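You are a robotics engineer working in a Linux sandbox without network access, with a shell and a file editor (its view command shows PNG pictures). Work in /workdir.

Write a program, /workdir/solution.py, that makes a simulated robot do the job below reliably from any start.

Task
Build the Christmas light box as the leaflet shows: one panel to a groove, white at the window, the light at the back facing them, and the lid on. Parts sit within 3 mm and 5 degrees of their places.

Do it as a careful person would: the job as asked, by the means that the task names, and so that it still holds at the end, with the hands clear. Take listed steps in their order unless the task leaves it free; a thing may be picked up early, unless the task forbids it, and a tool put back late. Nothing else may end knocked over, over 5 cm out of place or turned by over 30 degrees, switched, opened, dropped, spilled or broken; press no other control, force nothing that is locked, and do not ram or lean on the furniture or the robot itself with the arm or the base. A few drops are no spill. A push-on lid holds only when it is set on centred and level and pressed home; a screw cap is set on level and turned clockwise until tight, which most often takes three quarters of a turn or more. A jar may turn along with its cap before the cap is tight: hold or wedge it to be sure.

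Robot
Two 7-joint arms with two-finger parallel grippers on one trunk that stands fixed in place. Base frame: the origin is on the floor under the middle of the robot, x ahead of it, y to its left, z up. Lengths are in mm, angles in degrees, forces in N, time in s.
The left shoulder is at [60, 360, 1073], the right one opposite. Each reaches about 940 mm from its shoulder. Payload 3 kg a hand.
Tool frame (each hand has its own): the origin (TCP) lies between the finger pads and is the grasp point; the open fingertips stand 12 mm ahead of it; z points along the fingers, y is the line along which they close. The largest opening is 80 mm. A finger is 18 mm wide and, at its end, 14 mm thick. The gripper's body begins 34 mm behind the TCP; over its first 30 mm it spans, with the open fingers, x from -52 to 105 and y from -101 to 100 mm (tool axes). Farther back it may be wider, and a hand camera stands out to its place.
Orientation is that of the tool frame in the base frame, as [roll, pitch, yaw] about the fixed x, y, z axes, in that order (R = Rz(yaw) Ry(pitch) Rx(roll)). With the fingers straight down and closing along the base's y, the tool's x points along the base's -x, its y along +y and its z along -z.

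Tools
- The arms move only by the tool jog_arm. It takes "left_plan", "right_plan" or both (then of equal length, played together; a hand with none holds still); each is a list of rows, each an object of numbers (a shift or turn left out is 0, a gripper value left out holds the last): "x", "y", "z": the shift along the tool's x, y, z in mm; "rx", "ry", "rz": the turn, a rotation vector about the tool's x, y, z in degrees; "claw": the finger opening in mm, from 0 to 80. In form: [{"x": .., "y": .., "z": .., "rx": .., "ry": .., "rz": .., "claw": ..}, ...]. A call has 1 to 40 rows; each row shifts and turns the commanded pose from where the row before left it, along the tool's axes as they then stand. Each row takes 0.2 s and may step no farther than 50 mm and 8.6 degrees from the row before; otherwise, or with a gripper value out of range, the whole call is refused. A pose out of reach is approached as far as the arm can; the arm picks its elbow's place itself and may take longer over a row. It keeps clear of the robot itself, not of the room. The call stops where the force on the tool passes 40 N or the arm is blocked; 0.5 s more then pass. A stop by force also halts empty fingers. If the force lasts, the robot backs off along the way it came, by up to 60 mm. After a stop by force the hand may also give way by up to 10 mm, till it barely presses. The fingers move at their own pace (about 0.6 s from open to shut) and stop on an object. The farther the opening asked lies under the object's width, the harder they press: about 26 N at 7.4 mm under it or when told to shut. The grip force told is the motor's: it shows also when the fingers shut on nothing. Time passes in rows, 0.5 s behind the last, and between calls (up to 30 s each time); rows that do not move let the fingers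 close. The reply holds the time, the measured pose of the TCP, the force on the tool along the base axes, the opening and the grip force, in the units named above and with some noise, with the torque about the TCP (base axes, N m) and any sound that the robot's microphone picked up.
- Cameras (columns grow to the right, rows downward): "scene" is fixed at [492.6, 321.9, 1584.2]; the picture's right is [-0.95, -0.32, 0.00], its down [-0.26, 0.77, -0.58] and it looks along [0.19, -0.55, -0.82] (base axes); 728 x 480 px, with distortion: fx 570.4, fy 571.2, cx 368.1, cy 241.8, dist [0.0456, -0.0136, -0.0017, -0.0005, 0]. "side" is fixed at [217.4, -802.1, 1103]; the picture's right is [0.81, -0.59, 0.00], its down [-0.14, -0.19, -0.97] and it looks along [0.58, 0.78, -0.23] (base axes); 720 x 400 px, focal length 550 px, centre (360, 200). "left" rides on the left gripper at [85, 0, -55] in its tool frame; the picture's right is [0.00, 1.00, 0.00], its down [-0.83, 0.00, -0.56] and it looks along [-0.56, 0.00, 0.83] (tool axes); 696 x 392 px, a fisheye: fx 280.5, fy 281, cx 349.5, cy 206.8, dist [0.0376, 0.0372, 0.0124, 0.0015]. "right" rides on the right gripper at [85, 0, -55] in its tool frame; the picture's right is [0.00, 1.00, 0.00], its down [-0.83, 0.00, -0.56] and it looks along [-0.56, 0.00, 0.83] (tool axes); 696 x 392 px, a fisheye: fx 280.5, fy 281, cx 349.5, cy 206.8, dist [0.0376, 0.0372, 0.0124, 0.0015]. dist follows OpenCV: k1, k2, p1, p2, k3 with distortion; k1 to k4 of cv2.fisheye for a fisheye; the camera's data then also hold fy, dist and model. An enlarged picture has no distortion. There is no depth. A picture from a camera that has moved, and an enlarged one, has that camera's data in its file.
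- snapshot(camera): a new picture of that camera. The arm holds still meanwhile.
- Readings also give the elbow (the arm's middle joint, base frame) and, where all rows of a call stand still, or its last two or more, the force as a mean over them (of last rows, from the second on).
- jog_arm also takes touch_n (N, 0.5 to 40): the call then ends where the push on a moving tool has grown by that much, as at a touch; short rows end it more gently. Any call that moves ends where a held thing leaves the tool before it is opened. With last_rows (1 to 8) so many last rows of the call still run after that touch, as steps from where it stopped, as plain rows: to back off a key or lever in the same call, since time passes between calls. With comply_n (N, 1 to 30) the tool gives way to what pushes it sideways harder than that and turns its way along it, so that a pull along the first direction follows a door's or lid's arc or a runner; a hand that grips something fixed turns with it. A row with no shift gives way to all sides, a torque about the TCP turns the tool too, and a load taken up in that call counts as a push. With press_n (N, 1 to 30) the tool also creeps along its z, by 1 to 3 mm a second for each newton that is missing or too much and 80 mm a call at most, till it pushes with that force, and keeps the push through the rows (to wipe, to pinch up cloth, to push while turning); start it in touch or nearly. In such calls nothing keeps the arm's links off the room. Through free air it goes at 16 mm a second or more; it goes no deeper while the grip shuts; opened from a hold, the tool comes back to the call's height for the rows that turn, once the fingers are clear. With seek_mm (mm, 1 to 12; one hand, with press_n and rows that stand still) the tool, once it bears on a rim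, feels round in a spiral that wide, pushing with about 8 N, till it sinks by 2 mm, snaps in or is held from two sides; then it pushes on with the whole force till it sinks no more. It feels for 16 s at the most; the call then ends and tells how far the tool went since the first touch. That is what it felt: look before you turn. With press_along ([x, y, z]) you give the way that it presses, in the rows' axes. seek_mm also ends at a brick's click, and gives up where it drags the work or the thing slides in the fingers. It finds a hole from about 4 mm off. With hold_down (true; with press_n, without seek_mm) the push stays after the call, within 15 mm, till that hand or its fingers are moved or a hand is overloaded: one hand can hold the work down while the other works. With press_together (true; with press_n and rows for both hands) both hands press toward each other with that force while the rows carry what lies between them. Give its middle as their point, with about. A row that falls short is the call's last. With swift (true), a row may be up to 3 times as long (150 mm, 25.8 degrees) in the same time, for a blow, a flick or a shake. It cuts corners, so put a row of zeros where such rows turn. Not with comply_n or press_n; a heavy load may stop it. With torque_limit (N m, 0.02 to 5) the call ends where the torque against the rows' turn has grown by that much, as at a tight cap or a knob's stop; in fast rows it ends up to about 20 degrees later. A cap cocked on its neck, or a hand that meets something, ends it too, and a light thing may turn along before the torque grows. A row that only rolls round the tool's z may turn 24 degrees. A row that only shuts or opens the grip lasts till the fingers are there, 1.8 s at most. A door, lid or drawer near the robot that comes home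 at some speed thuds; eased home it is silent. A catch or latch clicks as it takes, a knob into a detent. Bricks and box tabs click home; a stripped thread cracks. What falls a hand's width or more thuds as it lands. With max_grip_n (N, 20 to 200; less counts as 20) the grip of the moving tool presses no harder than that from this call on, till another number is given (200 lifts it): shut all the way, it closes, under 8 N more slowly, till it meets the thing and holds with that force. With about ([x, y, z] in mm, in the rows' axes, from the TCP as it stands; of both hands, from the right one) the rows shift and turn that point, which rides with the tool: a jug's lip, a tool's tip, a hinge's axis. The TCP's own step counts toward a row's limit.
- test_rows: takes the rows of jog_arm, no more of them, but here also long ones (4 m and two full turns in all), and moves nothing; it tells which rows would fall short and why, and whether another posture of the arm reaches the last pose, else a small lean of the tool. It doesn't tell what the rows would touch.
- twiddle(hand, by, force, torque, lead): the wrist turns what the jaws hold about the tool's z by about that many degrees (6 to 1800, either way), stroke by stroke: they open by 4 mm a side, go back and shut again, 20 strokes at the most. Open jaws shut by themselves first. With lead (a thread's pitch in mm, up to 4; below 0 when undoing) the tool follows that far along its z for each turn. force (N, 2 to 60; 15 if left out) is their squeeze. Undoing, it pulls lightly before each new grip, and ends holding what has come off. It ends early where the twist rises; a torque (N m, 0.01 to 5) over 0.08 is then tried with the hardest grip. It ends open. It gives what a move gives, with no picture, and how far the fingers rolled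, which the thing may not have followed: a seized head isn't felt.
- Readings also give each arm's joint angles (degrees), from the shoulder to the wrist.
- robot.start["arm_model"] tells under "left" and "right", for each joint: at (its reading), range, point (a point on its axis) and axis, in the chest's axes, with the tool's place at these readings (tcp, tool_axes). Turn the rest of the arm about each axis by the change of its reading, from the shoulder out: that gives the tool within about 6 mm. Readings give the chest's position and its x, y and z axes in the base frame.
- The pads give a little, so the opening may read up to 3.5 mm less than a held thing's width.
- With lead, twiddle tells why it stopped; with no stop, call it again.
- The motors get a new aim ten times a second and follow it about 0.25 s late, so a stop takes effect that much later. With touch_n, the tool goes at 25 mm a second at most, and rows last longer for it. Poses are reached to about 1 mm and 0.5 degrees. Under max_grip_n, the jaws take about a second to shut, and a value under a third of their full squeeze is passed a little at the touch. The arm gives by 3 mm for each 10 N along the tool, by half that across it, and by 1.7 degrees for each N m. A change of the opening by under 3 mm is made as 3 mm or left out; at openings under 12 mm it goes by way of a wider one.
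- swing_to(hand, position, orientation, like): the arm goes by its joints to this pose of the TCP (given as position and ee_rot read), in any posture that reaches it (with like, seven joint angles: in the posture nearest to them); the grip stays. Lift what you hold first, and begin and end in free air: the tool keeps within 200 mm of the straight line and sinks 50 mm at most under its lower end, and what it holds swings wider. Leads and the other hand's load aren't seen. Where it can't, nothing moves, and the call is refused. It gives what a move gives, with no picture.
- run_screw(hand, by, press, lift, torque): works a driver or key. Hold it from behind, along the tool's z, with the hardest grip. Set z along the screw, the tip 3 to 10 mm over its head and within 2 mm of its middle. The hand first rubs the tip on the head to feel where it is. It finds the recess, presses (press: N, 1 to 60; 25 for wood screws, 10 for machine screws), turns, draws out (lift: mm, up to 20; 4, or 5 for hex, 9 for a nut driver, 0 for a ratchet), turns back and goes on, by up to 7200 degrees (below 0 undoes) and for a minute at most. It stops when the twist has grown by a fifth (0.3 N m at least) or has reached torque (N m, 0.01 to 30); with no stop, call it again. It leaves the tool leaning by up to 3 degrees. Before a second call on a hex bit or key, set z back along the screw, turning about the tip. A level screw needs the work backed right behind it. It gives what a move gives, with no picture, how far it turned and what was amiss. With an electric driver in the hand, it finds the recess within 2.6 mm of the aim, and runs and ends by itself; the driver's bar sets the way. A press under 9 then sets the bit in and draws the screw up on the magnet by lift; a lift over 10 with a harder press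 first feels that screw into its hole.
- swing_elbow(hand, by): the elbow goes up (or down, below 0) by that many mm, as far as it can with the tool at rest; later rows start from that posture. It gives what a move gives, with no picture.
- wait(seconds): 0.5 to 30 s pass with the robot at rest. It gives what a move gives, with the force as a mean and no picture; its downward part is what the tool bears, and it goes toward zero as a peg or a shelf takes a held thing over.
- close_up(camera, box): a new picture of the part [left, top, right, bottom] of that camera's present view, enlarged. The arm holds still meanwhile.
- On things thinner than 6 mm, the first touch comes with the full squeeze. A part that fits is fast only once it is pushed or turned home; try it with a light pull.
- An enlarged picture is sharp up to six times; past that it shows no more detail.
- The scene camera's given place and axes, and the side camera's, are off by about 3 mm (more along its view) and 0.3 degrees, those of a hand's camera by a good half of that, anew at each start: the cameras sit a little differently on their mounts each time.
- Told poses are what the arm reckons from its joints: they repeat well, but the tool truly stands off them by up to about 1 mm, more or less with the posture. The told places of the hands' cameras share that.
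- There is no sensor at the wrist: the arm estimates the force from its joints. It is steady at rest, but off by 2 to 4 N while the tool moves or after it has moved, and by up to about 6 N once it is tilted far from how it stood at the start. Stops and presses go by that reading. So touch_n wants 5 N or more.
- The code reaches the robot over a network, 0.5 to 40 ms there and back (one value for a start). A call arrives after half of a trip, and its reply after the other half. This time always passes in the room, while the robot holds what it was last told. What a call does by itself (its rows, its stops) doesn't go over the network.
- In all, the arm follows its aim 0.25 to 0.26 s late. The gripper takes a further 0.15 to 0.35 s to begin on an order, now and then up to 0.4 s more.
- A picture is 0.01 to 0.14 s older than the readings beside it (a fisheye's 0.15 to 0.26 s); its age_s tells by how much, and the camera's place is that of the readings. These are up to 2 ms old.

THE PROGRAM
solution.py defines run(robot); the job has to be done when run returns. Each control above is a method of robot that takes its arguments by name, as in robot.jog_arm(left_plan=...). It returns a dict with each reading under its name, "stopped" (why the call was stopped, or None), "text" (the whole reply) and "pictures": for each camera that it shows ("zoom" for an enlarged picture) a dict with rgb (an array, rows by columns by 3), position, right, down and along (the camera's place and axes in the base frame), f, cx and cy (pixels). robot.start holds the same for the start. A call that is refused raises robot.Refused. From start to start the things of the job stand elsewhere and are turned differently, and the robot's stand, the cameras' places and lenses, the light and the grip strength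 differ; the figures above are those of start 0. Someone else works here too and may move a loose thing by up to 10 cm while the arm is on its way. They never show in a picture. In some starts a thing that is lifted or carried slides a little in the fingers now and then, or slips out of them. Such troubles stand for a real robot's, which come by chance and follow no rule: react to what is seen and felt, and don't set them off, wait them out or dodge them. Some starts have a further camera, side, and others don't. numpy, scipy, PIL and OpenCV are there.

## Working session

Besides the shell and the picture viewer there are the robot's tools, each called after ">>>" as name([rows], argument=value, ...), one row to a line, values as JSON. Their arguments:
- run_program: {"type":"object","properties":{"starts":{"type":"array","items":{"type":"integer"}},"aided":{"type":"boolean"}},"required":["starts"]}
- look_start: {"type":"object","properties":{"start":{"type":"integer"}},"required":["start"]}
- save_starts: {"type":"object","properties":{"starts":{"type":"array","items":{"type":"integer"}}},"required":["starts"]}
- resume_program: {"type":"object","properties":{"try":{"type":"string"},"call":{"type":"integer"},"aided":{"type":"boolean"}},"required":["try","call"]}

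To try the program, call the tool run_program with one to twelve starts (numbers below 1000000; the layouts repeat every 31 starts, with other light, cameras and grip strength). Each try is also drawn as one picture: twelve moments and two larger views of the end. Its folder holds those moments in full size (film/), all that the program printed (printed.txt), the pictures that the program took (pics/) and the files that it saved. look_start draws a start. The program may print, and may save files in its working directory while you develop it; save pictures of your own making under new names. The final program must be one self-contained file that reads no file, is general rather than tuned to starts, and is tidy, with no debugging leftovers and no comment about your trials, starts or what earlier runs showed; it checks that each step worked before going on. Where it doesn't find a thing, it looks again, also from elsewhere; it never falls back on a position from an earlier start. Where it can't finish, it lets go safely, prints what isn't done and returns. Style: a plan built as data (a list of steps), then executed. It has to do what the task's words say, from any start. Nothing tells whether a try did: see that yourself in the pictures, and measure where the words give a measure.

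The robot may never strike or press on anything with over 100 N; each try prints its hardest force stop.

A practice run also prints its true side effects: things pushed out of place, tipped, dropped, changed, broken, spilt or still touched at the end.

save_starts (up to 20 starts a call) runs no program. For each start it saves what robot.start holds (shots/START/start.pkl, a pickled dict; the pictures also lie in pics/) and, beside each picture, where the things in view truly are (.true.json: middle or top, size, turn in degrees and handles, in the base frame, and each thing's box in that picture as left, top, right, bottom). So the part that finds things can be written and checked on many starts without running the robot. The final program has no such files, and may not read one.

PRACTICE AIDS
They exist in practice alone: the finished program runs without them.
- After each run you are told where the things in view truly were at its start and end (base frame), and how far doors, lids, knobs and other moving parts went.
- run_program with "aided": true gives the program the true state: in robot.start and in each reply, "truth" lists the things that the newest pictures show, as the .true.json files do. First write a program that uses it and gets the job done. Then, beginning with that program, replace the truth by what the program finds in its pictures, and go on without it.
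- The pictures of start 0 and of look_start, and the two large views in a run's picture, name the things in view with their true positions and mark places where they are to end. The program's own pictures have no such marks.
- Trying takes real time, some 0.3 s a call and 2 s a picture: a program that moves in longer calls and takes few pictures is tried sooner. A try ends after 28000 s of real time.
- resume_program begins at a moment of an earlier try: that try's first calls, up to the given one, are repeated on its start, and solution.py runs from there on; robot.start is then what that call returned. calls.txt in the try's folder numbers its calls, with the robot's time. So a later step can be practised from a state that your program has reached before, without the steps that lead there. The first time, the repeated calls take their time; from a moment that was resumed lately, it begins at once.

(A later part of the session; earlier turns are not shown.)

```bash
cd /workdir; sed -n 860,1273p dev/full.py
```

```text
        sighting = track(view, thing.shape, thing.pose, self.table, half)
        if sighting.share < (0.6 if np.linalg.norm((sighting.pose - thing.pose)[:2]) < 6 else 0.75):
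            raise Setback(f"the {thing.name} is not where it was")
        thing.pose, thing.z = sighting.pose, sighting.z

    def inspect_case(self):
        """Measures the case from above and sees on which side its window is."""
        self.arm.travel(*within_reach(on(self.case.pose, 0, 0, 960), down(180)), CARRY_Z)
        view = self.arm.look()
        rim = face_front(view, track(view, RIM, self.case.pose, self.table, 14, 6))
        if rim is None:
            raise Setback("the case's grooves are not to be seen")
        self.case.pose = rim.pose
        self.sight(self.case, view=view)

    # -- taking hold and sliding

    def take_hold(self, thing, grip):
        """Looks at the thing from just above the grip, comes down on it gently and shuts the fingers."""
        self.arm.travel(*hand_on(thing.pose, grip, 60), CLEAR_Z, claw=grip.width + 32)
        self.sight(thing)
        self.arm.move(hand_on(thing.pose, grip, 30))
        self.close_on(thing.name, hand_on(thing.pose, grip), grip.width)

    def close_on(self, name, pose, width):
        if self.arm.feel(pose, step=10) and self.arm.position[2] > pose[0][2] + 2:
            raise Setback(f"the hand met something on its way down to the {name}")
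        self.arm.grip(0)
        if not self.grips(width):
            raise Setback(f"the fingers closed to {self.arm.opening} mm, not on the {width} mm expected")

    def grips(self, width):
        return max(0.6, width - 3.5) < self.arm.opening < width + 2

    def place_in_hand(self):
        """The top and the axes of what the hand holds."""
        return self.arm.position + self.arm.axes @ self.hold.top, self.arm.axes @ self.hold.axes

    def release(self, opening):
        if self.held:
            self.held, self.astray = None, self.place_in_hand()
        self.arm.grip(opening)

    def slide(self, thing, grip, goal):
        self.take_hold(thing, grip)
        if thing.home is None:
            thing.home = thing.pose
        self.arm.move(*(hand_on(pose, grip) for pose in np.linspace(thing.pose, goal, 5)), step=7, swing=2)
        thing.pose = goal
        self.arm.grip(grip.width + 22)
        self.arm.move(hand_on(thing.pose, grip, 60))
        self.sight(thing, 16)

    def room_at_knob(self, x, y, yaw):
        """How far the hand's body keeps off what is tall while the hand, turned so, holds the knob here."""
        body = (x + 26.5 * np.cos(np.radians(yaw)), y + 26.5 * np.sin(np.radians(yaw)), yaw), (157, 202)
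        panels = [part(stand.pose, 0, grip.y, PANEL_WIDTH, grip.width) for stand, grip in self.slots.values()]
        return np.min([clearance(body, footprint) for footprint in (self.case.footprint, *panels)], 0)

    def knob_grip(self):
        """The grip on the lid's knob that faces most nearly ahead and leaves the hand room."""
        yaws = np.arange(105, 286, 15)
        merits = np.minimum(self.room_at_knob(*self.lid.pose[:2], yaws), 10) - np.abs(yaws - 180) / 30
        return Grip(0, 0, KNOB_GRIP_Z, yaws[merits.argmax()] - self.lid.pose[2], 0, KNOB_WIDTH)

    def slide_until(self, thing, grips, turns, suits):
        """Slides the thing the shortest way to a pose that suits; if need be, the lid makes way first."""
        others = [other for other in (self.case, *self.stands) if other is not thing]
        knob, lid_ways = self.knob_grip(), ways_to_slide(self.lid, [thing, *others], (0, -10, 10), self.front)
        room = self.room_at_knob(*(lid_ways + (0, 0, knob.yaw)).T)
        lid_places = lid_ways[(room >= np.minimum(4, room[0])).all(0), -1]      # the first is where it lies now
        for way in ways_to_slide(thing, others, turns, self.front):
            usable = suits(way[-1]) and [g for g in grips if all(reaches(*hand_on(pose, g), 8) for pose in way)]
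            if not usable:
                continue
            gaps = clearance((way[2:].T[..., None], thing.shape.size), (lid_places.T, LID.size)).min(0)
            if gaps[0] < 3:
                if gaps.max() < 10:
                    continue
                self.slide(self.lid, knob, lid_places[np.argmax(gaps >= 10)])
            self.slide(thing, max(usable, key=lambda grip: spare_reach(*hand_on(thing.pose, grip))), way[-1])
            return
        raise Setback(f"there is no room to slide the {thing.name}")

    def bring_case_in_reach(self):
        """Slides the case by a free wall to where the arm can serve its grooves."""
        self.inspect_case()
        panels = [panel for panel in PANELS if panel in self.slots]
        if case_in_reach(self.case.pose, panels, 8):
            return
        walls = [grip for grip in CASE_GRIPS if panels == PANELS or (grip.y > 0 and PANELS[-1] in panels)]
        self.slide_until(self.case, walls, range(-60, 61, 5), lambda pose: case_in_reach(pose, panels, 14))
        if not case_in_reach(self.case.pose, panels, 6):
            raise Setback("the case is still out of reach")

    def bring_stand_in_reach(self, stand):
        """Draws the stand nearer by one of its panels, more or less lengthwise."""
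        grips = [grip for owner, grip in self.slots.values() if owner is stand]
        if panels_in_reach(stand.pose, grips, 7):
            return

        def suits(pose):
            return abs((pose - stand.pose) @ on((0, 0, pose[2]), 1, 0, 0)) <= 20 and panels_in_reach(pose, grips, 16)

        self.slide_until(stand, [grip._replace(z=836, tilt=0) for grip in grips], [0], suits)
        if not panels_in_reach(stand.pose, grips, 5):
            raise Setback(f"the {stand.name} is still out of reach")

    def push_stand_back(self, stand):
        """Pushes an emptied stand that was drawn nearer back to its place, with both fingertips on its front."""
        loaded = any(owner is stand for owner, _ in self.slots.values())
        if loaded or stand.home is None or stand.home[0] - stand.pose[0] < 20:
            return
        grip = Grip(0, -STAND.size[1] / 2 - 9, 758, -90, 0, 0)
        self.arm.travel(*hand_on(stand.pose, grip._replace(y=-60), 160), CLEAR_Z, claw=80)
        self.sight(stand)
        before = grip._replace(y=grip.y - 12)
        self.arm.move(hand_on(stand.pose, before, 130), hand_on(stand.pose, before, 30))
        if self.arm.feel(hand_on(stand.pose, before), step=10):
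            raise Setback(f"the hand met something in front of the {stand.name}")
        push = hand_on(stand.pose, grip), hand_on(stand.home, grip), hand_on(stand.home, before)
        self.arm.move(*push, step=7, swing=2)
        stand.pose = stand.home
        self.arm.move(hand_on(stand.pose, before, 130), hand_on(stand.pose, grip._replace(y=-60), 160))
        self.sight(stand, 25)

    # -- the panels

    def put_panel_in(self, panel):
        seated = self.recover(panel) if self.astray and not self.held else False
        if not seated:
            if not self.held:
                self.take_panel(panel)
            self.line_up(panel)
            self.lower(panel)
            if not self.in_groove(panel):
                raise Setback("the panel is not to be seen in its groove")
        del self.slots[panel]
        self.astray = self.doubted = None

    def take_panel(self, panel):
        stand, grip = self.slots[panel]
        if not case_in_reach(self.case.pose, [panel], 2):
            self.bring_case_in_reach()
        if not panels_in_reach(stand.pose, [grip], 2):
            self.bring_stand_in_reach(stand)
        self.astray = self.astray or self.place_in_stand(panel)
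        self.take_hold(stand, grip._replace(y=grip.y + self.aside))
        top, axes = self.arm.holding(*self.place_in_stand(panel))
        self.held = panel
        self.gripped = self.hold = Hold(top * (1, 0, 1), turn(turn_between(np.eye(3), axes) * (0, 1, 0)))
        self.arm.rise(CARRY_Z, step=25)

    def place_in_stand(self, panel):
        stand, grip = self.slots[panel]
        return on(stand.pose, 0, grip.y, PANEL_TOP), down(stand.pose[2])

    def over_groove(self, panel, inset, height, roll):
        return over_groove(self.case.pose, self.case.z, panel.groove, self.hold, inset, height, roll)

    def line_up(self, panel):
        """Hovers over the groove until two looks in a row agree on the way in."""
        self.arm.travel(*self.over_groove(panel, INSET, 18, ROLL), CARRY_Z, step=30)
        last = None
        for _ in range(5):
            view = self.arm.look(STRIP_BOX)
            self.sight_panel(view, panel)
            self.sight(self.case, view=view)
            position, axes = self.over_groove(panel, INSET, 8, ROLL)
            foot = position + axes @ (60, 0, 70)
            if last and np.linalg.norm(foot - last[0]) < 2 and np.linalg.norm(turn_between(last[1], axes)) < 1.5:
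                return
            last = foot, axes
            self.arm.move((position, axes), step=10, swing=3)
        raise Setback("the looks at the panel over its groove do not agree")

    def sight_panel(self, view, panel):
        """Measures how the panel lies between the pads now."""
        hold, share = fit_held_panel(view, [self.arm.look(box) for box in END_BOXES], panel, self.gripped, self.hold)
        if share < 0.55:
            raise Setback("the panel is not to be seen in the hand")
        self.hold, self.aside = hold, hold.top[1]

    def lower(self, panel):
        """Feels the panel into its groove and lets it go. Its far end is watched, unless that has just misled."""
        misled = self.doubted and np.linalg.norm(far_corner(self.doubted) - far_corner(self.hold)) < 2
        for stage in ENTRY:
            if self.arm.feel(*(self.over_groove(panel, *mark) for mark in stage)):
                raise Setback("the panel caught on the case")
            if not misled and far_end_shift(self.arm.look(END_BOXES[0]), panel, self.hold) > 3.5:
                self.doubted = self.hold
                raise Setback("the panel seems to have turned in the fingers")
        position, axes = self.over_groove(panel, *ENTRY[-1][-1])
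        if self.arm.feel((np.append(position[:2], RELEASE_Z), axes), step=10, force=12):
            raise Setback("the panel stuck in its groove")
        self.release(panel.thickness + 14)

    def in_groove(self, panel):
        outlook = over_groove(self.case.pose, RIM_Z, panel.groove, panel_hold(), 0, 14, 0)
        self.arm.travel(*within_reach(*outlook, 2), CLEAR_Z, claw=40)
        view = self.arm.look()
        self.sight(self.case, view=view)
        return groove_filling(view, self.case, panel, self.table) >= 0.5

    # -- a panel that has slipped out of the hand

    def recover(self, panel):
        """Looks round where the panel was last and takes it if it is loose; tells whether it is in its groove."""
        near, upright = self.astray
        views = []
        for shift, yaw, tilt in SEARCH_OUTLOOKS:
            self.arm.travel(*within_reach(np.append(near[:2] + shift, SEARCH_Z), down(yaw, tilt)), SEARCH_Z, claw=80)
            views.append(self.arm.look())
        if np.linalg.norm(np.subtract(panel.colour, RED)) < 0.3:
            for view, z in product(views, (TABLE_Z, LID.top)):
                view.cover(on(self.lid.pose, *along_lines(LID.lines, 20)[0].T, z))
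        top, axes, clarity = locate_panel(views, panel, self.table, near, upright)
        slot = self.place_in_stand(panel)
        if clarity > 0.25 and np.linalg.norm(top - slot[0]) > 12:
            plan = plan_retrieval(panel, (top, axes), slot, self.blocks(panel))
            if plan:
                self.retrieve(panel, top, axes, *plan)
            sticks_out = top[2] > RIM_Z + 12 and np.linalg.norm((top - self.case.pose)[:2]) < 100
            if self.held or sticks_out:
                return False
        return self.in_groove(panel)

    def retrieve(self, panel, top, axes, hold, opening):
        """Takes the loose panel; unless it has the usual hold, it stands the panel in its slot."""
        position, hand = hand_holding(hold, top, axes)
        before = within_reach(position - 35 * hand[:, 2], hand, 1)
        self.arm.travel(*before, SEARCH_Z, claw=opening)
        if not self.arm.feel((position, hand), force=5):
            self.arm.grip(0)
        if self.grips(panel.thickness):
            self.held, self.gripped, self.hold = panel, hold, hold
        else:
            self.arm.move(before, step=10, claw=opening)
        self.arm.rise(SEARCH_Z - 15, step=10)
        if self.held and hold is not RETRIEVAL_HOLDS[0]:
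            self.set_down()

    def blocks(self, panel):
        """Everything on the table but this panel, each as a footprint and the height of its top."""
        grooves = [other.groove for other in PANELS if other not in self.slots]
        return [(part((*WORK_AREA[0], 0), 0, 0, 2000, 2000), TABLE_Z),
                (part(self.lid.pose, 0, 0, KNOB_WIDTH, KNOB_WIDTH), KNOB_TOP),
                *((thing.footprint, thing.shape.top) for thing in (self.lid, *self.stands)),
                *((part(self.case.pose, x, 0, 10, CASE.size[1]), RIM_Z) for x in (-61.5, 61.5)),
                *((part(self.case.pose, 0, y, CASE.size[0], 4), RIM_Z) for y in (-54, 54, *grooves)),
                *((part(stand.pose, 0, grip.y, PANEL_WIDTH, grip.width), PANEL_TOP)
                  for other, (stand, grip) in self.slots.items() if other != panel)]

    # -- the lid

    def put_lid_on(self):
        if self.cover is None:
            self.bring_lid()
        else:
            self.retake_lid()
        self.arm.jog([{"z": 1.2}] * 4 + [{"z": -1.2}] * 5)      # presses it home and eases off
        self.release(KNOB_WIDTH + 8)
        if not self.sits(self.sight_cover()):
            raise Setback("the lid does not sit on the case")

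    def hand_over(self, pose, height):
        """The hand's pose over the middle of the case, turned as it is when it holds the lid there."""
        return on(pose, 0, 0, height), down(200 + wrap(pose[2] + self.knob_grip().yaw - 200, 180))

    def bring_lid(self):
        """Takes the lid from the table and lowers it over the rim."""
        if not case_in_reach(self.case.pose, [], 2):
            self.bring_case_in_reach()
        self.arm.travel(*within_reach(*self.hand_over(self.case.pose, 925)), CLEAR_Z, claw=KNOB_WIDTH + 32)
        self.sight(self.case)
        self.arm.move((on(self.case.pose, 0, 0, 872), self.arm.axes))
        self.sight(self.case, 4)     # from where the lid will be seen, so that the camera's errors cancel
        grip = self.knob_grip()
        flat = down(self.case.pose[2] + 180 * round((yaw_of(self.arm.axes) - grip.yaw - self.case.pose[2]) / 180))

        def over_case(height):
            return hand_holding(self.hold, on(self.case.pose, 0, 0, self.case.z + LID_ON_Z - RIM_Z + height), flat)

        self.take_hold(self.lid, grip)
        self.held, self.hold = self.lid, self.arm.holding(on(self.lid.pose, 0, 0, self.lid.z), down(self.lid.pose[2]))
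        self.arm.rise(890, step=20)
        self.sight_lid()
        self.arm.travel(*over_case(22), 890, step=30)
        self.sight_lid()
        self.arm.move(over_case(16), step=4, swing=2)
        if not self.arm.feel(over_case(-13), step=1.5) or self.arm.position[2] > over_case(3)[0][2]:
            raise Setback("the lid did not come down over the rim")
        self.cover = self.case.pose

    def retake_lid(self):
        """Takes the lid where it lies on the case; if it lies askew, the setback has it put back on the table."""
        lid = self.sight_cover()
        knob = on(lid.pose, 0, 0, max(lid.z - self.case.z + RIM_Z, LID_ON_Z) + KNOB_GRIP_Z - LID.top)
        self.arm.move((knob + (0, 0, 30), self.arm.axes))
        self.close_on("lid", (knob, self.arm.axes), KNOB_WIDTH)
        self.held, self.hold = self.lid, self.arm.holding(on(lid.pose, 0, 0, lid.z), down(lid.pose[2]))
        if not self.sits(lid):
            raise Setback("the lid lies askew on the case")

    def sight_lid(self):
        """Measures how the lid hangs in the hand now."""
        top, axes = self.place_in_hand()
        lid = fit_lid(self.arm.look(), np.append(top[:2], yaw_of(axes)), top[2], self.table)
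        if lid.share < 0.6:
            raise Setback("the lid is not to be seen in the hand")
        axes = turn([0, 0, lid.pose[2]]) @ turn([lid.slant[1], -lid.slant[0], 0]) @ down(0)
        self.hold = self.arm.holding(on(lid.pose, 0, 0, lid.z), axes)

    def sight_cover(self):
        """Measures the lid on the case, from above."""
        self.arm.travel(*within_reach(*self.hand_over(self.cover, 930)), CLEAR_Z, claw=KNOB_WIDTH + 32)
        pose = np.append(self.cover[:2], yaw_of(self.arm.axes) - self.knob_grip().yaw)
        lid = fit_lid(self.arm.look(), pose, LID_ON_Z + 9, self.table)
        if lid.share < 0.6:
            raise Setback("the lid is not to be seen on the case")
        return lid

    def sits(self, lid):
        return abs(lid.z - self.case.z - LID_ON_Z + RIM_Z) < 3.5 and np.abs(lid.slant).max() < 2

    # -- after a setback, and at the end

    def set_down(self):
        """Returns what the hand holds to where it came from; with a panel it feels for the slot."""
        if self.held is self.lid:
            top, axes, opening = on(self.lid.pose, 0, 0, LID.top), down(self.lid.pose[2]), KNOB_WIDTH + 8
        else:
            (top, axes), opening = self.place_in_stand(self.held), self.held.thickness + 32
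        position, hand = hand_holding(self.hold, top, axes)
        self.arm.travel(position + (0, 0, 25), hand, CARRY_Z, step=30)

        def sink(across):
            self.arm.move((position + axes @ (0, across, -25), hand), step=10)
            self.arm.feel((position + axes @ (0, across, 3), hand), force=6)
            return self.arm.position[2] - position[2]

        short = {}
        for across in (0, 2.5, -2.5, 5, -5):
            short[across] = sink(across)
            if short[across] < 7:
                break
        else:
            sink(min(short, key=short.get))
        self.release(opening)

    def get_clear(self):
        """Lifts the hand away from whatever it is at; it keeps hold only of a panel or the lid."""
        self.arm.jog([{"z": -3}])
        if not (self.held and self.grips(KNOB_WIDTH if self.held is self.lid else self.held.thickness)):
            self.release(min(80, self.arm.opening + 20))
        self.arm.rise(CARRY_Z, step=10)

    def regroup(self, attempt):
        """Gets clear and looks at the table anew. A panel that keeps failing is set down, to be taken afresh."""
        self.get_clear()
        if self.held is self.lid:
            self.set_down()
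        if self.table is not None:
            self.survey()
        if self.held and attempt % 3 == 0:
            self.set_down()

    def let_go(self):
        self.get_clear()
        if self.held:
            self.set_down()

    def withdraw(self):
        self.arm.travel(np.array(WITHDRAWN), down(180), CARRY_Z, claw=80)


# ---------------------------------------------------------------------------- the plan

ATTEMPTS = 6
Step = namedtuple("Step", "name action arguments", defaults=[()])


def carry_out(job, step):
    """Tries the step, with a fresh look after each setback; tells whether it worked."""
    for attempt in range(ATTEMPTS):
        try:
            if attempt:
                job.regroup(attempt)
            step.action(*step.arguments)
            return True
        except (Setback, ValueError, cv2.error) as setback:     # the latter two: a picture with nothing to go by
            print(f"Setback while trying to {step.name}: {setback}.")
    return False


def run(robot):
    job = Job(robot)
    building = [
        Step("move the left hand aside", job.park_left_hand),
        Step("find the parts", job.find_parts),
        Step("bring the case within reach", job.bring_case_in_reach),
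        *(Step(f"bring the {stand.name} within reach", job.bring_stand_in_reach, [stand]) for stand in job.stands),
        *(Step(f"put the {panel.name} panel in", job.put_panel_in, [panel]) for panel in PANELS),
        Step("put the lid on", job.put_lid_on),
    ]
    tidying = [
        Step("let go", job.let_go),
        *(Step(f"push the {stand.name} back", job.push_stand_back, [stand]) for stand in job.stands),
        Step("withdraw the hand", job.withdraw),
    ]
    while building and carry_out(job, building[0]):
        building.pop(0)
    undone = building + [step for step in tidying if not carry_out(job, step)]
    print("Not done: " + "; ".join(step.name for step in undone) + "." if undone else "The light box is built.")
```

```bash
cd /workdir; cp dev/full.py solution.py; python -c "import solution"; rm -rf __pycache__; grep -n "open(\|truth\|pickle\|imwrite\|save" solution.py; ls runs | tail -5
```

```text
027_start56
027_start57
027_start59
027_start61
027_start87
```

>>> run_program(starts=[310,313,316,319,322,325,328,331,335,338,311,314])

```text
start 310: the program ran to its end; ended at 333 s after 280 calls; force stops 0; side effects: none; picture: runs/028_start310/film.png
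truly, at the start (base frame, mm): light box case middle [819.0, -153.0, 789.0], turned -130.0 degrees; white snowman panel middle [617.0, 61.0, 793.0], turned -100.0 degrees; green fir panel middle [714.0, -337.0, 793.0], turned -86.0 degrees; red cottage panel middle [582.0, -347.0, 793.0], turned -86.0 degrees; gold deer panel middle [747.0, 38.0, 793.0], turned -100.0 degrees; teal forest panel middle [682.0, 49.0, 793.0], turned -100.0 degrees; purple mountain panel middle [648.0, -342.0, 793.0], turned -86.0 degrees; blue sky panel middle [812.0, 27.0, 793.0], turned -100.0 degrees; light panel middle [782.0, -333.0, 793.0], turned -86.0 degrees; red light box lid middle [631.0, -170.0, 757.0], turned -85.0 degrees; model lamp post middle [675.0, 230.0, 775.0], turned -90.0 degrees; tiny present middle [610.0, 230.0, 754.0], turned -90.0 degrees; slotted stand middle [717.0, 43.0, 750.0], turned -100.0 degrees; gold tree middle [745.0, 230.0, 777.0], turned -90.0 degrees; slotted stand middle [683.0, -340.0, 750.0], turned -86.0 degrees; snowman figure middle [680.0, 305.0, 770.0], turned -90.0 degrees
truly, at the end (base frame, mm): light box case middle [816.0, -152.0, 789.0], turned -129.0 degrees; white snowman panel middle [781.0, -123.0, 791.0], turned -129.0 degrees; green fir panel middle [791.0, -131.0, 791.0], turned -129.0 degrees; red cottage panel middle [800.0, -139.0, 791.0], turned -129.0 degrees; gold deer panel middle [810.0, -146.0, 791.0], turned -129.0 degrees; teal forest panel middle [818.0, -154.0, 791.0], turned -129.0 degrees; purple mountain panel middle [828.0, -161.0, 791.0], turned -129.0 degrees; blue sky panel middle [837.0, -169.0, 791.0], turned -129.0 degrees; light panel middle [850.0, -180.0, 791.0], turned -129.0 degrees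; red light box lid middle [815.0, -152.0, 844.0], turned -129.0 degrees; slotted stand middle [683.0, -340.0, 750.0], turned -86.0 degrees; low wall middle [707.0, 675.0, 774.0], turned -90.0 degrees
Setback while trying to put the teal forest panel in: stopped in row 4 (right hand): the held thing left the tool; the commanded pose is now the measured one.
The light box is built.

start 313: the program ran to its end; ended at 253 s after 235 calls; force stops 0; side effects: none; picture: runs/028_start313/film.png
truly, at the start (base frame, mm): light box case middle [800.0, -165.0, 789.0], turned -90.0 degrees; white snowman panel middle [589.0, 16.0, 793.0], turned -96.0 degrees; green fir panel middle [753.0, -368.0, 793.0], turned -93.0 degrees; red cottage panel middle [621.0, -361.0, 793.0], turned -93.0 degrees; gold deer panel middle [720.0, 2.0, 793.0], turned -96.0 degrees; teal forest panel middle [654.0, 9.0, 793.0], turned -96.0 degrees; purple mountain panel middle [687.0, -365.0, 793.0], turned -93.0 degrees; blue sky panel middle [785.0, -5.0, 793.0], turned -96.0 degrees; light panel middle [822.0, -372.0, 793.0], turned -93.0 degrees; red light box lid middle [640.0, -177.0, 757.0], turned 18.0 degrees; tiny present middle [610.0, 230.0, 754.0], turned -90.0 degrees; slotted stand middle [690.0, 5.0, 750.0], turned -96.0 degrees; slotted stand middle [723.0, -367.0, 750.0], turned -93.0 degrees
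truly, at the end (base frame, mm): light box case middle [798.0, -167.0, 789.0], turned -89.0 degrees; white snowman panel middle [753.0, -167.0, 791.0], turned -89.0 degrees; green fir panel middle [765.0, -168.0, 791.0], turned -90.0 degrees; red cottage panel middle [777.0, -167.0, 791.0], turned -89.0 degrees; gold deer panel middle [789.0, -167.0, 791.0], turned -89.0 degrees; teal forest panel middle [801.0, -167.0, 791.0], turned -89.0 degrees; purple mountain panel middle [813.0, -167.0, 791.0], turned -89.0 degrees; blue sky panel middle [825.0, -166.0, 791.0], turned -90.0 degrees; light panel middle [842.0, -166.0, 791.0], turned -90.0 degrees; red light box lid middle [798.0, -168.0, 844.0], turned 91.0 degrees; slotted stand middle [723.0, -367.0, 750.0], turned -93.0 degrees; low wall middle [707.0, 675.0, 774.0], turned -90.0 degrees
The light box is built.

start 316: the program ran to its end; ended at 333 s after 263 calls; force stops 0; side effects: none; picture: runs/028_start316/film.png
truly, at the start (base frame, mm): light box case middle [801.0, -151.0, 789.0], turned 46.0 degrees; white snowman panel middle [613.0, 80.0, 793.0], turned -104.0 degrees; green fir panel middle [758.0, -368.0, 793.0], turned -97.0 degrees; red cottage panel middle [627.0, -353.0, 793.0], turned -97.0 degrees; gold deer panel middle [741.0, 48.0, 793.0], turned -104.0 degrees; teal forest panel middle [677.0, 64.0, 793.0], turned -104.0 degrees; purple mountain panel middle [692.0, -360.0, 793.0], turned -97.0 degrees; blue sky panel middle [805.0, 32.0, 793.0], turned -104.0 degrees; light panel middle [826.0, -376.0, 793.0], turned -97.0 degrees; red light box lid middle [619.0, -167.0, 757.0], turned 73.0 degrees; low wall middle [707.0, 675.0, 774.0], turned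 -90.0 degrees; slotted stand middle [727.0, -365.0, 750.0], turned -97.0 degrees; battery tea light middle [610.0, 300.0, 760.0], turned -90.0 degrees; wall stand middle [730.0, 675.0, 749.0], turned -90.0 degrees; low wall middle [753.0, 675.0, 774.0], turned -90.0 degrees; snowy base middle [755.0, 470.0, 749.0], turned -90.0 degrees
truly, at the end (base frame, mm): light box case middle [755.0, -159.0, 789.0], turned 26.0 degrees; white snowman panel middle [774.0, -200.0, 791.0], turned 26.0 degrees; green fir panel middle [769.0, -189.0, 791.0], turned 26.0 degrees; red cottage panel middle [764.0, -178.0, 791.0], turned 26.0 degrees; gold deer panel middle [758.0, -168.0, 791.0], turned 26.0 degrees; teal forest panel middle [754.0, -157.0, 791.0], turned 26.0 degrees; purple mountain panel middle [748.0, -146.0, 791.0], turned 26.0 degrees; blue sky panel middle [742.0, -135.0, 791.0], turned 26.0 degrees; light panel middle [735.0, -120.0, 791.0], turned 26.0 degrees; red light box lid middle [754.0, -159.0, 844.0], turned 26.0 degrees; low wall middle [707.0, 675.0, 774.0], turned -90.0 degrees; battery tea light middle [610.0, 300.0, 760.0], turned -90.0 degrees; slotted stand middle [727.0, -365.0, 750.0], turned -97.0 degrees; wall stand middle [730.0, 675.0, 749.0], turned -90.0 degrees; low wall middle [753.0, 675.0, 774.0], turned -90.0 degrees; snowy base middle [755.0, 470.0, 749.0], turned -90.0 degrees
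The light box is built.

start 319: the program ran to its end; ended at 253 s after 231 calls; force stops 0; side effects: none; picture: runs/028_start319/film.png
truly, at the start (base frame, mm): light box case middle [795.0, -169.0, 789.0], turned -89.0 degrees; white snowman panel middle [575.0, 3.0, 793.0], turned -93.0 degrees; green fir panel middle [722.0, -371.0, 793.0], turned -103.0 degrees; red cottage panel middle [593.0, -340.0, 793.0], turned -103.0 degrees; gold deer panel middle [707.0, -4.0, 793.0], turned -93.0 degrees; teal forest panel middle [641.0, 0.0, 793.0], turned -93.0 degrees; purple mountain panel middle [658.0, -356.0, 793.0], turned -103.0 degrees; blue sky panel middle [772.0, -7.0, 793.0], turned -93.0 degrees; light panel middle [788.0, -387.0, 793.0], turned -103.0 degrees; red light box lid middle [634.0, -173.0, 757.0], turned -93.0 degrees; tiny present middle [610.0, 230.0, 754.0], turned -90.0 degrees; slotted stand middle [676.0, -2.0, 750.0], turned -93.0 degrees; model lamp post middle [675.0, 230.0, 775.0], turned -90.0 degrees; battery tea light middle [610.0, 300.0, 760.0], turned -90.0 degrees; gold tree middle [745.0, 230.0, 777.0], turned -90.0 degrees; snowman figure middle [680.0, 305.0, 770.0], turned -90.0 degrees
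truly, at the end (base frame, mm): light box case middle [796.0, -176.0, 789.0], turned -89.0 degrees; white snowman panel middle [751.0, -177.0, 791.0], turned -89.0 degrees; green fir panel middle [763.0, -176.0, 791.0], turned -89.0 degrees; red cottage panel middle [775.0, -176.0, 791.0], turned -89.0 degrees; gold deer panel middle [787.0, -176.0, 791.0], turned -89.0 degrees; teal forest panel middle [799.0, -175.0, 791.0], turned -89.0 degrees; purple mountain panel middle [811.0, -175.0, 791.0], turned -89.0 degrees; blue sky panel middle [823.0, -175.0, 791.0], turned -89.0 degrees; light panel middle [840.0, -175.0, 791.0], turned -89.0 degrees; red light box lid middle [796.0, -177.0, 844.0], turned -89.0 degrees; slotted stand middle [692.0, -364.0, 750.0], turned -103.0 degrees; low wall middle [707.0, 675.0, 774.0], turned -90.0 degrees
The light box is built.

start 322: the program ran to its end; ended at 440 s after 367 calls; force stops 0; side effects: none; picture: runs/028_start322/film.png
truly, at the start (base frame, mm): light box case middle [799.0, -182.0, 789.0], turned -115.0 degrees; white snowman panel middle [606.0, 12.0, 793.0], turned -89.0 degrees; green fir panel middle [783.0, -358.0, 793.0], turned -91.0 degrees; red cottage panel middle [651.0, -356.0, 793.0], turned -91.0 degrees; gold deer panel middle [738.0, 15.0, 793.0], turned -89.0 degrees; teal forest panel middle [673.0, 14.0, 793.0], turned -89.0 degrees; purple mountain panel middle [717.0, -357.0, 793.0], turned -91.0 degrees; blue sky panel middle [804.0, 17.0, 793.0], turned -89.0 degrees; light panel middle [852.0, -360.0, 793.0], turned -91.0 degrees; red light box lid middle [617.0, -183.0, 757.0], turned 11.0 degrees; model lamp post middle [675.0, 230.0, 775.0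], turned -90.0 degrees; tiny present middle [610.0, 230.0, 754.0], turned -90.0 degrees; slotted stand middle [708.0, 15.0, 750.0], turned -89.0 degrees; slotted stand middle [753.0, -358.0, 750.0], turned -91.0 degrees; gold tree middle [745.0, 230.0, 777.0], turned -90.0 degrees; snowman figure middle [680.0, 305.0, 770.0], turned -90.0 degrees
truly, at the end (base frame, mm): light box case middle [793.0, -184.0, 789.0], turned -115.0 degrees; white snowman panel middle [752.0, -165.0, 791.0], turned -116.0 degrees; green fir panel middle [763.0, -170.0, 791.0], turned -116.0 degrees; red cottage panel middle [774.0, -175.0, 791.0], turned -115.0 degrees; gold deer panel middle [785.0, -180.0, 791.0], turned -115.0 degrees; teal forest panel middle [796.0, -186.0, 791.0], turned -115.0 degrees; purple mountain panel middle [807.0, -191.0, 791.0], turned -115.0 degrees; blue sky panel middle [818.0, -196.0, 791.0], turned -115.0 degrees; light panel middle [848.0, -347.0, 800.0], turned -92.0 degrees; red light box lid middle [617.0, -183.0, 757.0], turned 11.0 degrees; slotted stand middle [749.0, -356.0, 750.0], turned -91.0 degrees; low wall middle [707.0, 675.0, 774.0], turned -90.0 degrees
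Setback while trying to put the light panel in: the panel is not to be seen in the hand.
Setback while trying to put the light panel in: the panel is not to be seen in the hand.
Setback while trying to put the light panel in: the panel is not to be seen in the hand.
Setback while trying to put the light panel in: the panel is not to be seen in the hand.
Setback while trying to put the light panel in: the panel is not to be seen in the hand.
Setback while trying to put the light panel in: the panel is not to be seen in the hand.
Not done: put the light panel in; put the lid on.

start 325: the program ran to its end; ended at 297 s after 265 calls; force stops 0; side effects: none; picture: runs/028_start325/film.png
truly, at the start (base frame, mm): light box case middle [814.0, -151.0, 789.0], turned -49.0 degrees; white snowman panel middle [588.0, 66.0, 793.0], turned -97.0 degrees; green fir panel middle [745.0, -336.0, 793.0], turned -89.0 degrees; red cottage panel middle [613.0, -339.0, 793.0], turned -89.0 degrees; gold deer panel middle [719.0, 51.0, 793.0], turned -97.0 degrees; teal forest panel middle [654.0, 58.0, 793.0], turned -97.0 degrees; purple mountain panel middle [679.0, -338.0, 793.0], turned -89.0 degrees; blue sky panel middle [785.0, 43.0, 793.0], turned -97.0 degrees; light panel middle [813.0, -335.0, 793.0], turned -89.0 degrees; red light box lid middle [636.0, -130.0, 757.0], turned -86.0 degrees; tiny present middle [610.0, 230.0, 754.0], turned -90.0 degrees; slotted stand middle [714.0, -337.0, 750.0], turned -89.0 degrees; slotted stand middle [689.0, 54.0, 750.0], turned -97.0 degrees; model lamp post middle [675.0, 230.0, 775.0], turned -90.0 degrees
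truly, at the end (base frame, mm): light box case middle [767.0, -161.0, 789.0], turned -62.0 degrees; white snowman panel middle [727.0, -182.0, 791.0], turned -62.0 degrees; green fir panel middle [738.0, -176.0, 791.0], turned -62.0 degrees; red cottage panel middle [748.0, -171.0, 791.0], turned -62.0 degrees; gold deer panel middle [759.0, -165.0, 791.0], turned -62.0 degrees; teal forest panel middle [770.0, -159.0, 791.0], turned -62.0 degrees; purple mountain panel middle [780.0, -153.0, 791.0], turned -62.0 degrees; blue sky panel middle [791.0, -148.0, 791.0], turned -63.0 degrees; light panel middle [806.0, -140.0, 791.0], turned -62.0 degrees; red light box lid middle [768.0, -161.0, 844.0], turned -62.0 degrees; slotted stand middle [715.0, -337.0, 750.0], turned -89.0 degrees; low wall middle [707.0, 675.0, 774.0], turned -90.0 degrees
The light box is built.

start 328: the program ran to its end; ended at 277 s after 245 calls; force stops 0; side effects: none; picture: runs/028_start328/film.png
truly, at the start (base frame, mm): light box case middle [790.0, -141.0, 789.0], turned -105.0 degrees; white snowman panel middle [644.0, 42.0, 793.0], turned -90.0 degrees; green fir panel middle [710.0, -349.0, 793.0], turned -84.0 degrees; red cottage panel middle [579.0, -362.0, 793.0], turned -84.0 degrees; gold deer panel middle [776.0, 41.0, 793.0], turned -90.0 degrees; teal forest panel middle [710.0, 42.0, 793.0], turned -90.0 degrees; purple mountain panel middle [645.0, -356.0, 793.0], turned -84.0 degrees; blue sky panel middle [842.0, 41.0, 793.0], turned -90.0 degrees; light panel middle [779.0, -342.0, 793.0], turned -84.0 degrees; red light box lid middle [617.0, -150.0, 757.0], turned -85.0 degrees; slotted stand middle [680.0, -352.0, 750.0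], turned -84.0 degrees; low wall middle [707.0, 675.0, 774.0], turned -90.0 degrees; battery tea light middle [610.0, 300.0, 760.0], turned -90.0 degrees; low wall middle [753.0, 675.0, 774.0], turned -90.0 degrees; wall stand middle [730.0, 675.0, 749.0], turned -90.0 degrees; snowy base middle [755.0, 470.0, 749.0], turned -90.0 degrees
truly, at the end (base frame, mm): light box case middle [788.0, -145.0, 789.0], turned -105.0 degrees; white snowman panel middle [744.0, -133.0, 791.0], turned -104.0 degrees; green fir panel middle [756.0, -136.0, 791.0], turned -105.0 degrees; red cottage panel middle [767.0, -139.0, 791.0], turned -105.0 degrees; gold deer panel middle [779.0, -142.0, 791.0], turned -105.0 degrees; teal forest panel middle [790.0, -145.0, 791.0], turned -105.0 degrees; purple mountain panel middle [802.0, -148.0, 791.0], turned -105.0 degrees; blue sky panel middle [814.0, -152.0, 791.0], turned -105.0 degrees; light panel middle [830.0, -156.0, 791.0], turned -105.0 degrees; red light box lid middle [787.0, -145.0, 844.0], turned -105.0 degrees; slotted stand middle [680.0, -352.0, 750.0], turned -84.0 degrees; low wall middle [707.0, 675.0, 774.0], turned -90.0 degrees; battery tea light middle [610.0, 300.0, 760.0], turned -90.0 degrees; low wall middle [753.0, 675.0, 774.0], turned -90.0 degrees; wall stand middle [730.0, 675.0, 749.0], turned -90.0 degrees; snowy base middle [755.0, 470.0, 749.0], turned -90.0 degrees
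The light box is built.

start 331: the program ran to its end; ended at 354 s after 280 calls; force stops 0; side effects: none; picture: runs/028_start331/film.png
truly, at the start (base frame, mm): light box case middle [790.0, -167.0, 789.0], turned -176.0 degrees; white snowman panel middle [652.0, 23.0, 793.0], turned -76.0 degrees; green fir panel middle [740.0, -361.0, 793.0], turned -79.0 degrees; red cottage panel middle [611.0, -386.0, 793.0], turned -79.0 degrees; gold deer panel middle [780.0, 55.0, 793.0], turned -76.0 degrees; teal forest panel middle [716.0, 39.0, 793.0], turned -76.0 degrees; purple mountain panel middle [676.0, -373.0, 793.0], turned -79.0 degrees; blue sky panel middle [844.0, 71.0, 793.0], turned -76.0 degrees; light panel middle [808.0, -348.0, 793.0], turned -79.0 degrees; red light box lid middle [641.0, -181.0, 757.0], turned -92.0 degrees; model lamp post middle [675.0, 230.0, 775.0], turned -90.0 degrees; tiny present middle [610.0, 230.0, 754.0], turned -90.0 degrees; gold tree middle [745.0, 230.0, 777.0], turned -90.0 degrees; slotted stand middle [751.0, 48.0, 750.0], turned -76.0 degrees; battery tea light middle [610.0, 300.0, 760.0], turned -90.0 degrees; snowman figure middle [680.0, 305.0, 770.0], turned -90.0 degrees
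truly, at the end (base frame, mm): light box case middle [786.0, -166.0, 789.0], turned -175.0 degrees; white snowman panel middle [782.0, -121.0, 791.0], turned -175.0 degrees; green fir panel middle [783.0, -133.0, 791.0], turned -176.0 degrees; red cottage panel middle [784.0, -145.0, 791.0], turned -175.0 degrees; gold deer panel middle [785.0, -157.0, 791.0], turned -175.0 degrees; teal forest panel middle [786.0, -168.0, 791.0], turned -176.0 degrees; purple mountain panel middle [787.0, -181.0, 791.0], turned -176.0 degrees; blue sky panel middle [788.0, -192.0, 791.0], turned -176.0 degrees; light panel middle [790.0, -209.0, 791.0], turned -176.0 degrees; red light box lid middle [786.0, -166.0, 844.0], turned 4.0 degrees; slotted stand middle [711.0, -366.0, 750.0], turned -79.0 degrees; low wall middle [707.0, 675.0, 774.0], turned -90.0 degrees
Setback while trying to put the blue sky panel in: stopped in row 4 (right hand): the held thing left the tool; the commanded pose is now the measured one.
The light box is built.

start 335: the program ran to its end; ended at 339 s after 272 calls; force stops 0; side effects: none; picture: runs/028_start335/film.png
truly, at the start (base frame, mm): light box case middle [843.0, -188.0, 789.0], turned 10.0 degrees; white snowman panel middle [717.0, 9.0, 793.0], turned -72.0 degrees; green fir panel middle [772.0, -372.0, 793.0], turned -91.0 degrees; red cottage panel middle [640.0, -371.0, 793.0], turned -91.0 degrees; gold deer panel middle [843.0, 49.0, 793.0], turned -72.0 degrees; teal forest panel middle [780.0, 29.0, 793.0], turned -72.0 degrees; purple mountain panel middle [706.0, -371.0, 793.0], turned -91.0 degrees; blue sky panel middle [906.0, 69.0, 793.0], turned -72.0 degrees; light panel middle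 [840.0, -372.0, 793.0], turned -91.0 degrees; red light box lid middle [676.0, -172.0, 757.0], turned -93.0 degrees; slotted stand middle [741.0, -372.0, 750.0], turned -91.0 degrees; low wall middle [757.0, 675.0, 774.0], turned -90.0 degrees; battery tea light middle [660.0, 300.0, 760.0], turned -90.0 degrees
truly, at the end (base frame, mm): light box case middle [771.0, -193.0, 789.0], turned 11.0 degrees; white snowman panel middle [779.0, -237.0, 791.0], turned 11.0 degrees; green fir panel middle [777.0, -225.0, 791.0], turned 11.0 degrees; red cottage panel middle [774.0, -213.0, 791.0], turned 11.0 degrees; gold deer panel middle [772.0, -201.0, 791.0], turned 11.0 degrees; teal forest panel middle [770.0, -189.0, 791.0], turned 11.0 degrees; purple mountain panel middle [767.0, -178.0, 791.0], turned 11.0 degrees; blue sky panel middle [766.0, -166.0, 791.0], turned 11.0 degrees; light panel middle [762.0, -150.0, 791.0], turned 11.0 degrees; red light box lid middle [771.0, -193.0, 844.0], turned 11.0 degrees; slotted stand middle [741.0, -372.0, 750.0], turned -91.0 degrees; low wall middle [757.0, 675.0, 774.0], turned -90.0 degrees; battery tea light middle [660.0, 300.0, 760.0], turned -90.0 degrees
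The light box is built.

start 338: the program ran to its end; ended at 329 s after 284 calls; force stops 0; side effects: none; picture: runs/028_start338/film.png
truly, at the start (base frame, mm): light box case middle [819.0, -109.0, 789.0], turned -79.0 degrees; white snowman panel middle [649.0, 68.0, 793.0], turned -87.0 degrees; green fir panel middle [770.0, -324.0, 793.0], turned -89.0 degrees; red cottage panel middle [639.0, -326.0, 793.0], turned -89.0 degrees; gold deer panel middle [780.0, 75.0, 793.0], turned -87.0 degrees; teal forest panel middle [715.0, 72.0, 793.0], turned -87.0 degrees; purple mountain panel middle [705.0, -325.0, 793.0], turned -89.0 degrees; blue sky panel middle [846.0, 79.0, 793.0], turned -87.0 degrees; light panel middle [839.0, -323.0, 793.0], turned -89.0 degrees; red light box lid middle [660.0, -119.0, 757.0], turned -81.0 degrees; slotted stand middle [740.0, -324.0, 750.0], turned -89.0 degrees
truly, at the end (base frame, mm): light box case middle [783.0, -115.0, 789.0], turned -92.0 degrees; white snowman panel middle [738.0, -113.0, 791.0], turned -92.0 degrees; green fir panel middle [750.0, -113.0, 791.0], turned -92.0 degrees; red cottage panel middle [762.0, -114.0, 791.0], turned -92.0 degrees; gold deer panel middle [774.0, -115.0, 791.0], turned -92.0 degrees; teal forest panel middle [786.0, -115.0, 791.0], turned -92.0 degrees; purple mountain panel middle [798.0, -116.0, 791.0], turned -92.0 degrees; blue sky panel middle [810.0, -116.0, 791.0], turned -93.0 degrees; light panel middle [826.0, -117.0, 791.0], turned -92.0 degrees; red light box lid middle [782.0, -115.0, 844.0], turned -92.0 degrees; slotted stand middle [740.0, -324.0, 750.0], turned -89.0 degrees
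Setback while trying to put the lid on: the lid is not where it was.
The light box is built.

start 311: the program ran to its end; ended at 274 s after 247 calls; force stops 0; side effects: none; picture: runs/028_start311/film.png
truly, at the start (base frame, mm): light box case middle [783.0, -155.0, 789.0], turned -92.0 degrees; white snowman panel middle [626.0, 4.0, 793.0], turned -90.0 degrees; green fir panel middle [763.0, -362.0, 793.0], turned -100.0 degrees; red cottage panel middle [633.0, -340.0, 793.0], turned -100.0 degrees; gold deer panel middle [758.0, 4.0, 793.0], turned -90.0 degrees; teal forest panel middle [692.0, 4.0, 793.0], turned -90.0 degrees; purple mountain panel middle [698.0, -351.0, 793.0], turned -100.0 degrees; blue sky panel middle [823.0, 4.0, 793.0], turned -90.0 degrees; light panel middle [831.0, -373.0, 793.0], turned -100.0 degrees; red light box lid middle [635.0, -173.0, 757.0], turned -93.0 degrees; model lamp post middle [675.0, 230.0, 775.0], turned -90.0 degrees; tiny present middle [610.0, 230.0, 754.0], turned -90.0 degrees; slotted stand middle [733.0, -357.0, 750.0], turned -100.0 degrees; slotted stand middle [727.0, 4.0, 750.0], turned -90.0 degrees; gold tree middle [745.0, 230.0, 777.0], turned -90.0 degrees; snowman figure middle [680.0, 305.0, 770.0], turned -90.0 degrees
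truly, at the end (base frame, mm): light box case middle [781.0, -154.0, 789.0], turned -91.0 degrees; white snowman panel middle [736.0, -154.0, 791.0], turned -91.0 degrees; green fir panel middle [748.0, -153.0, 791.0], turned -91.0 degrees; red cottage panel middle [760.0, -154.0, 791.0], turned -91.0 degrees; gold deer panel middle [772.0, -154.0, 791.0], turned -91.0 degrees; teal forest panel middle [784.0, -154.0, 791.0], turned -91.0 degrees; purple mountain panel middle [796.0, -155.0, 791.0], turned -91.0 degrees; blue sky panel middle [808.0, -155.0, 791.0], turned -91.0 degrees; light panel middle [824.0, -155.0, 791.0], turned -91.0 degrees; red light box lid middle [780.0, -155.0, 844.0], turned -91.0 degrees; slotted stand middle [733.0, -357.0, 750.0], turned -99.0 degrees; low wall middle [707.0, 675.0, 774.0], turned -90.0 degrees
The light box is built.

start 314: the program ran to its end; ended at 289 s after 254 calls; force stops 0; side effects: none; picture: runs/028_start314/film.png
truly, at the start (base frame, mm): light box case middle [796.0, -161.0, 789.0], turned -94.0 degrees; white snowman panel middle [626.0, 2.0, 793.0], turned -71.0 degrees; green fir panel middle [802.0, -328.0, 793.0], turned -92.0 degrees; red cottage panel middle [670.0, -323.0, 793.0], turned -92.0 degrees; gold deer panel middle [750.0, 46.0, 793.0], turned -71.0 degrees; teal forest panel middle [688.0, 24.0, 793.0], turned -71.0 degrees; purple mountain panel middle [736.0, -325.0, 793.0], turned -92.0 degrees; blue sky panel middle [812.0, 67.0, 793.0], turned -71.0 degrees; light panel middle [870.0, -330.0, 793.0], turned -92.0 degrees; red light box lid middle [640.0, -165.0, 757.0], turned -90.0 degrees; low wall middle [707.0, 675.0, 774.0], turned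 -90.0 degrees
truly, at the end (base frame, mm): light box case middle [795.0, -162.0, 789.0], turned -94.0 degrees; white snowman panel middle [749.0, -158.0, 791.0], turned -94.0 degrees; green fir panel middle [762.0, -159.0, 791.0], turned -94.0 degrees; red cottage panel middle [774.0, -160.0, 791.0], turned -94.0 degrees; gold deer panel middle [785.0, -161.0, 791.0], turned -94.0 degrees; teal forest panel middle [798.0, -162.0, 791.0], turned -94.0 degrees; purple mountain panel middle [810.0, -163.0, 791.0], turned -94.0 degrees; blue sky panel middle [821.0, -163.0, 791.0], turned -94.0 degrees; light panel middle [838.0, -165.0, 791.0], turned -94.0 degrees; red light box lid middle [794.0, -162.0, 844.0], turned -94.0 degrees; slotted stand middle [753.0, -329.0, 750.0], turned -92.0 degrees; low wall middle [707.0, 675.0, 774.0], turned -90.0 degrees
The light box is built.
```

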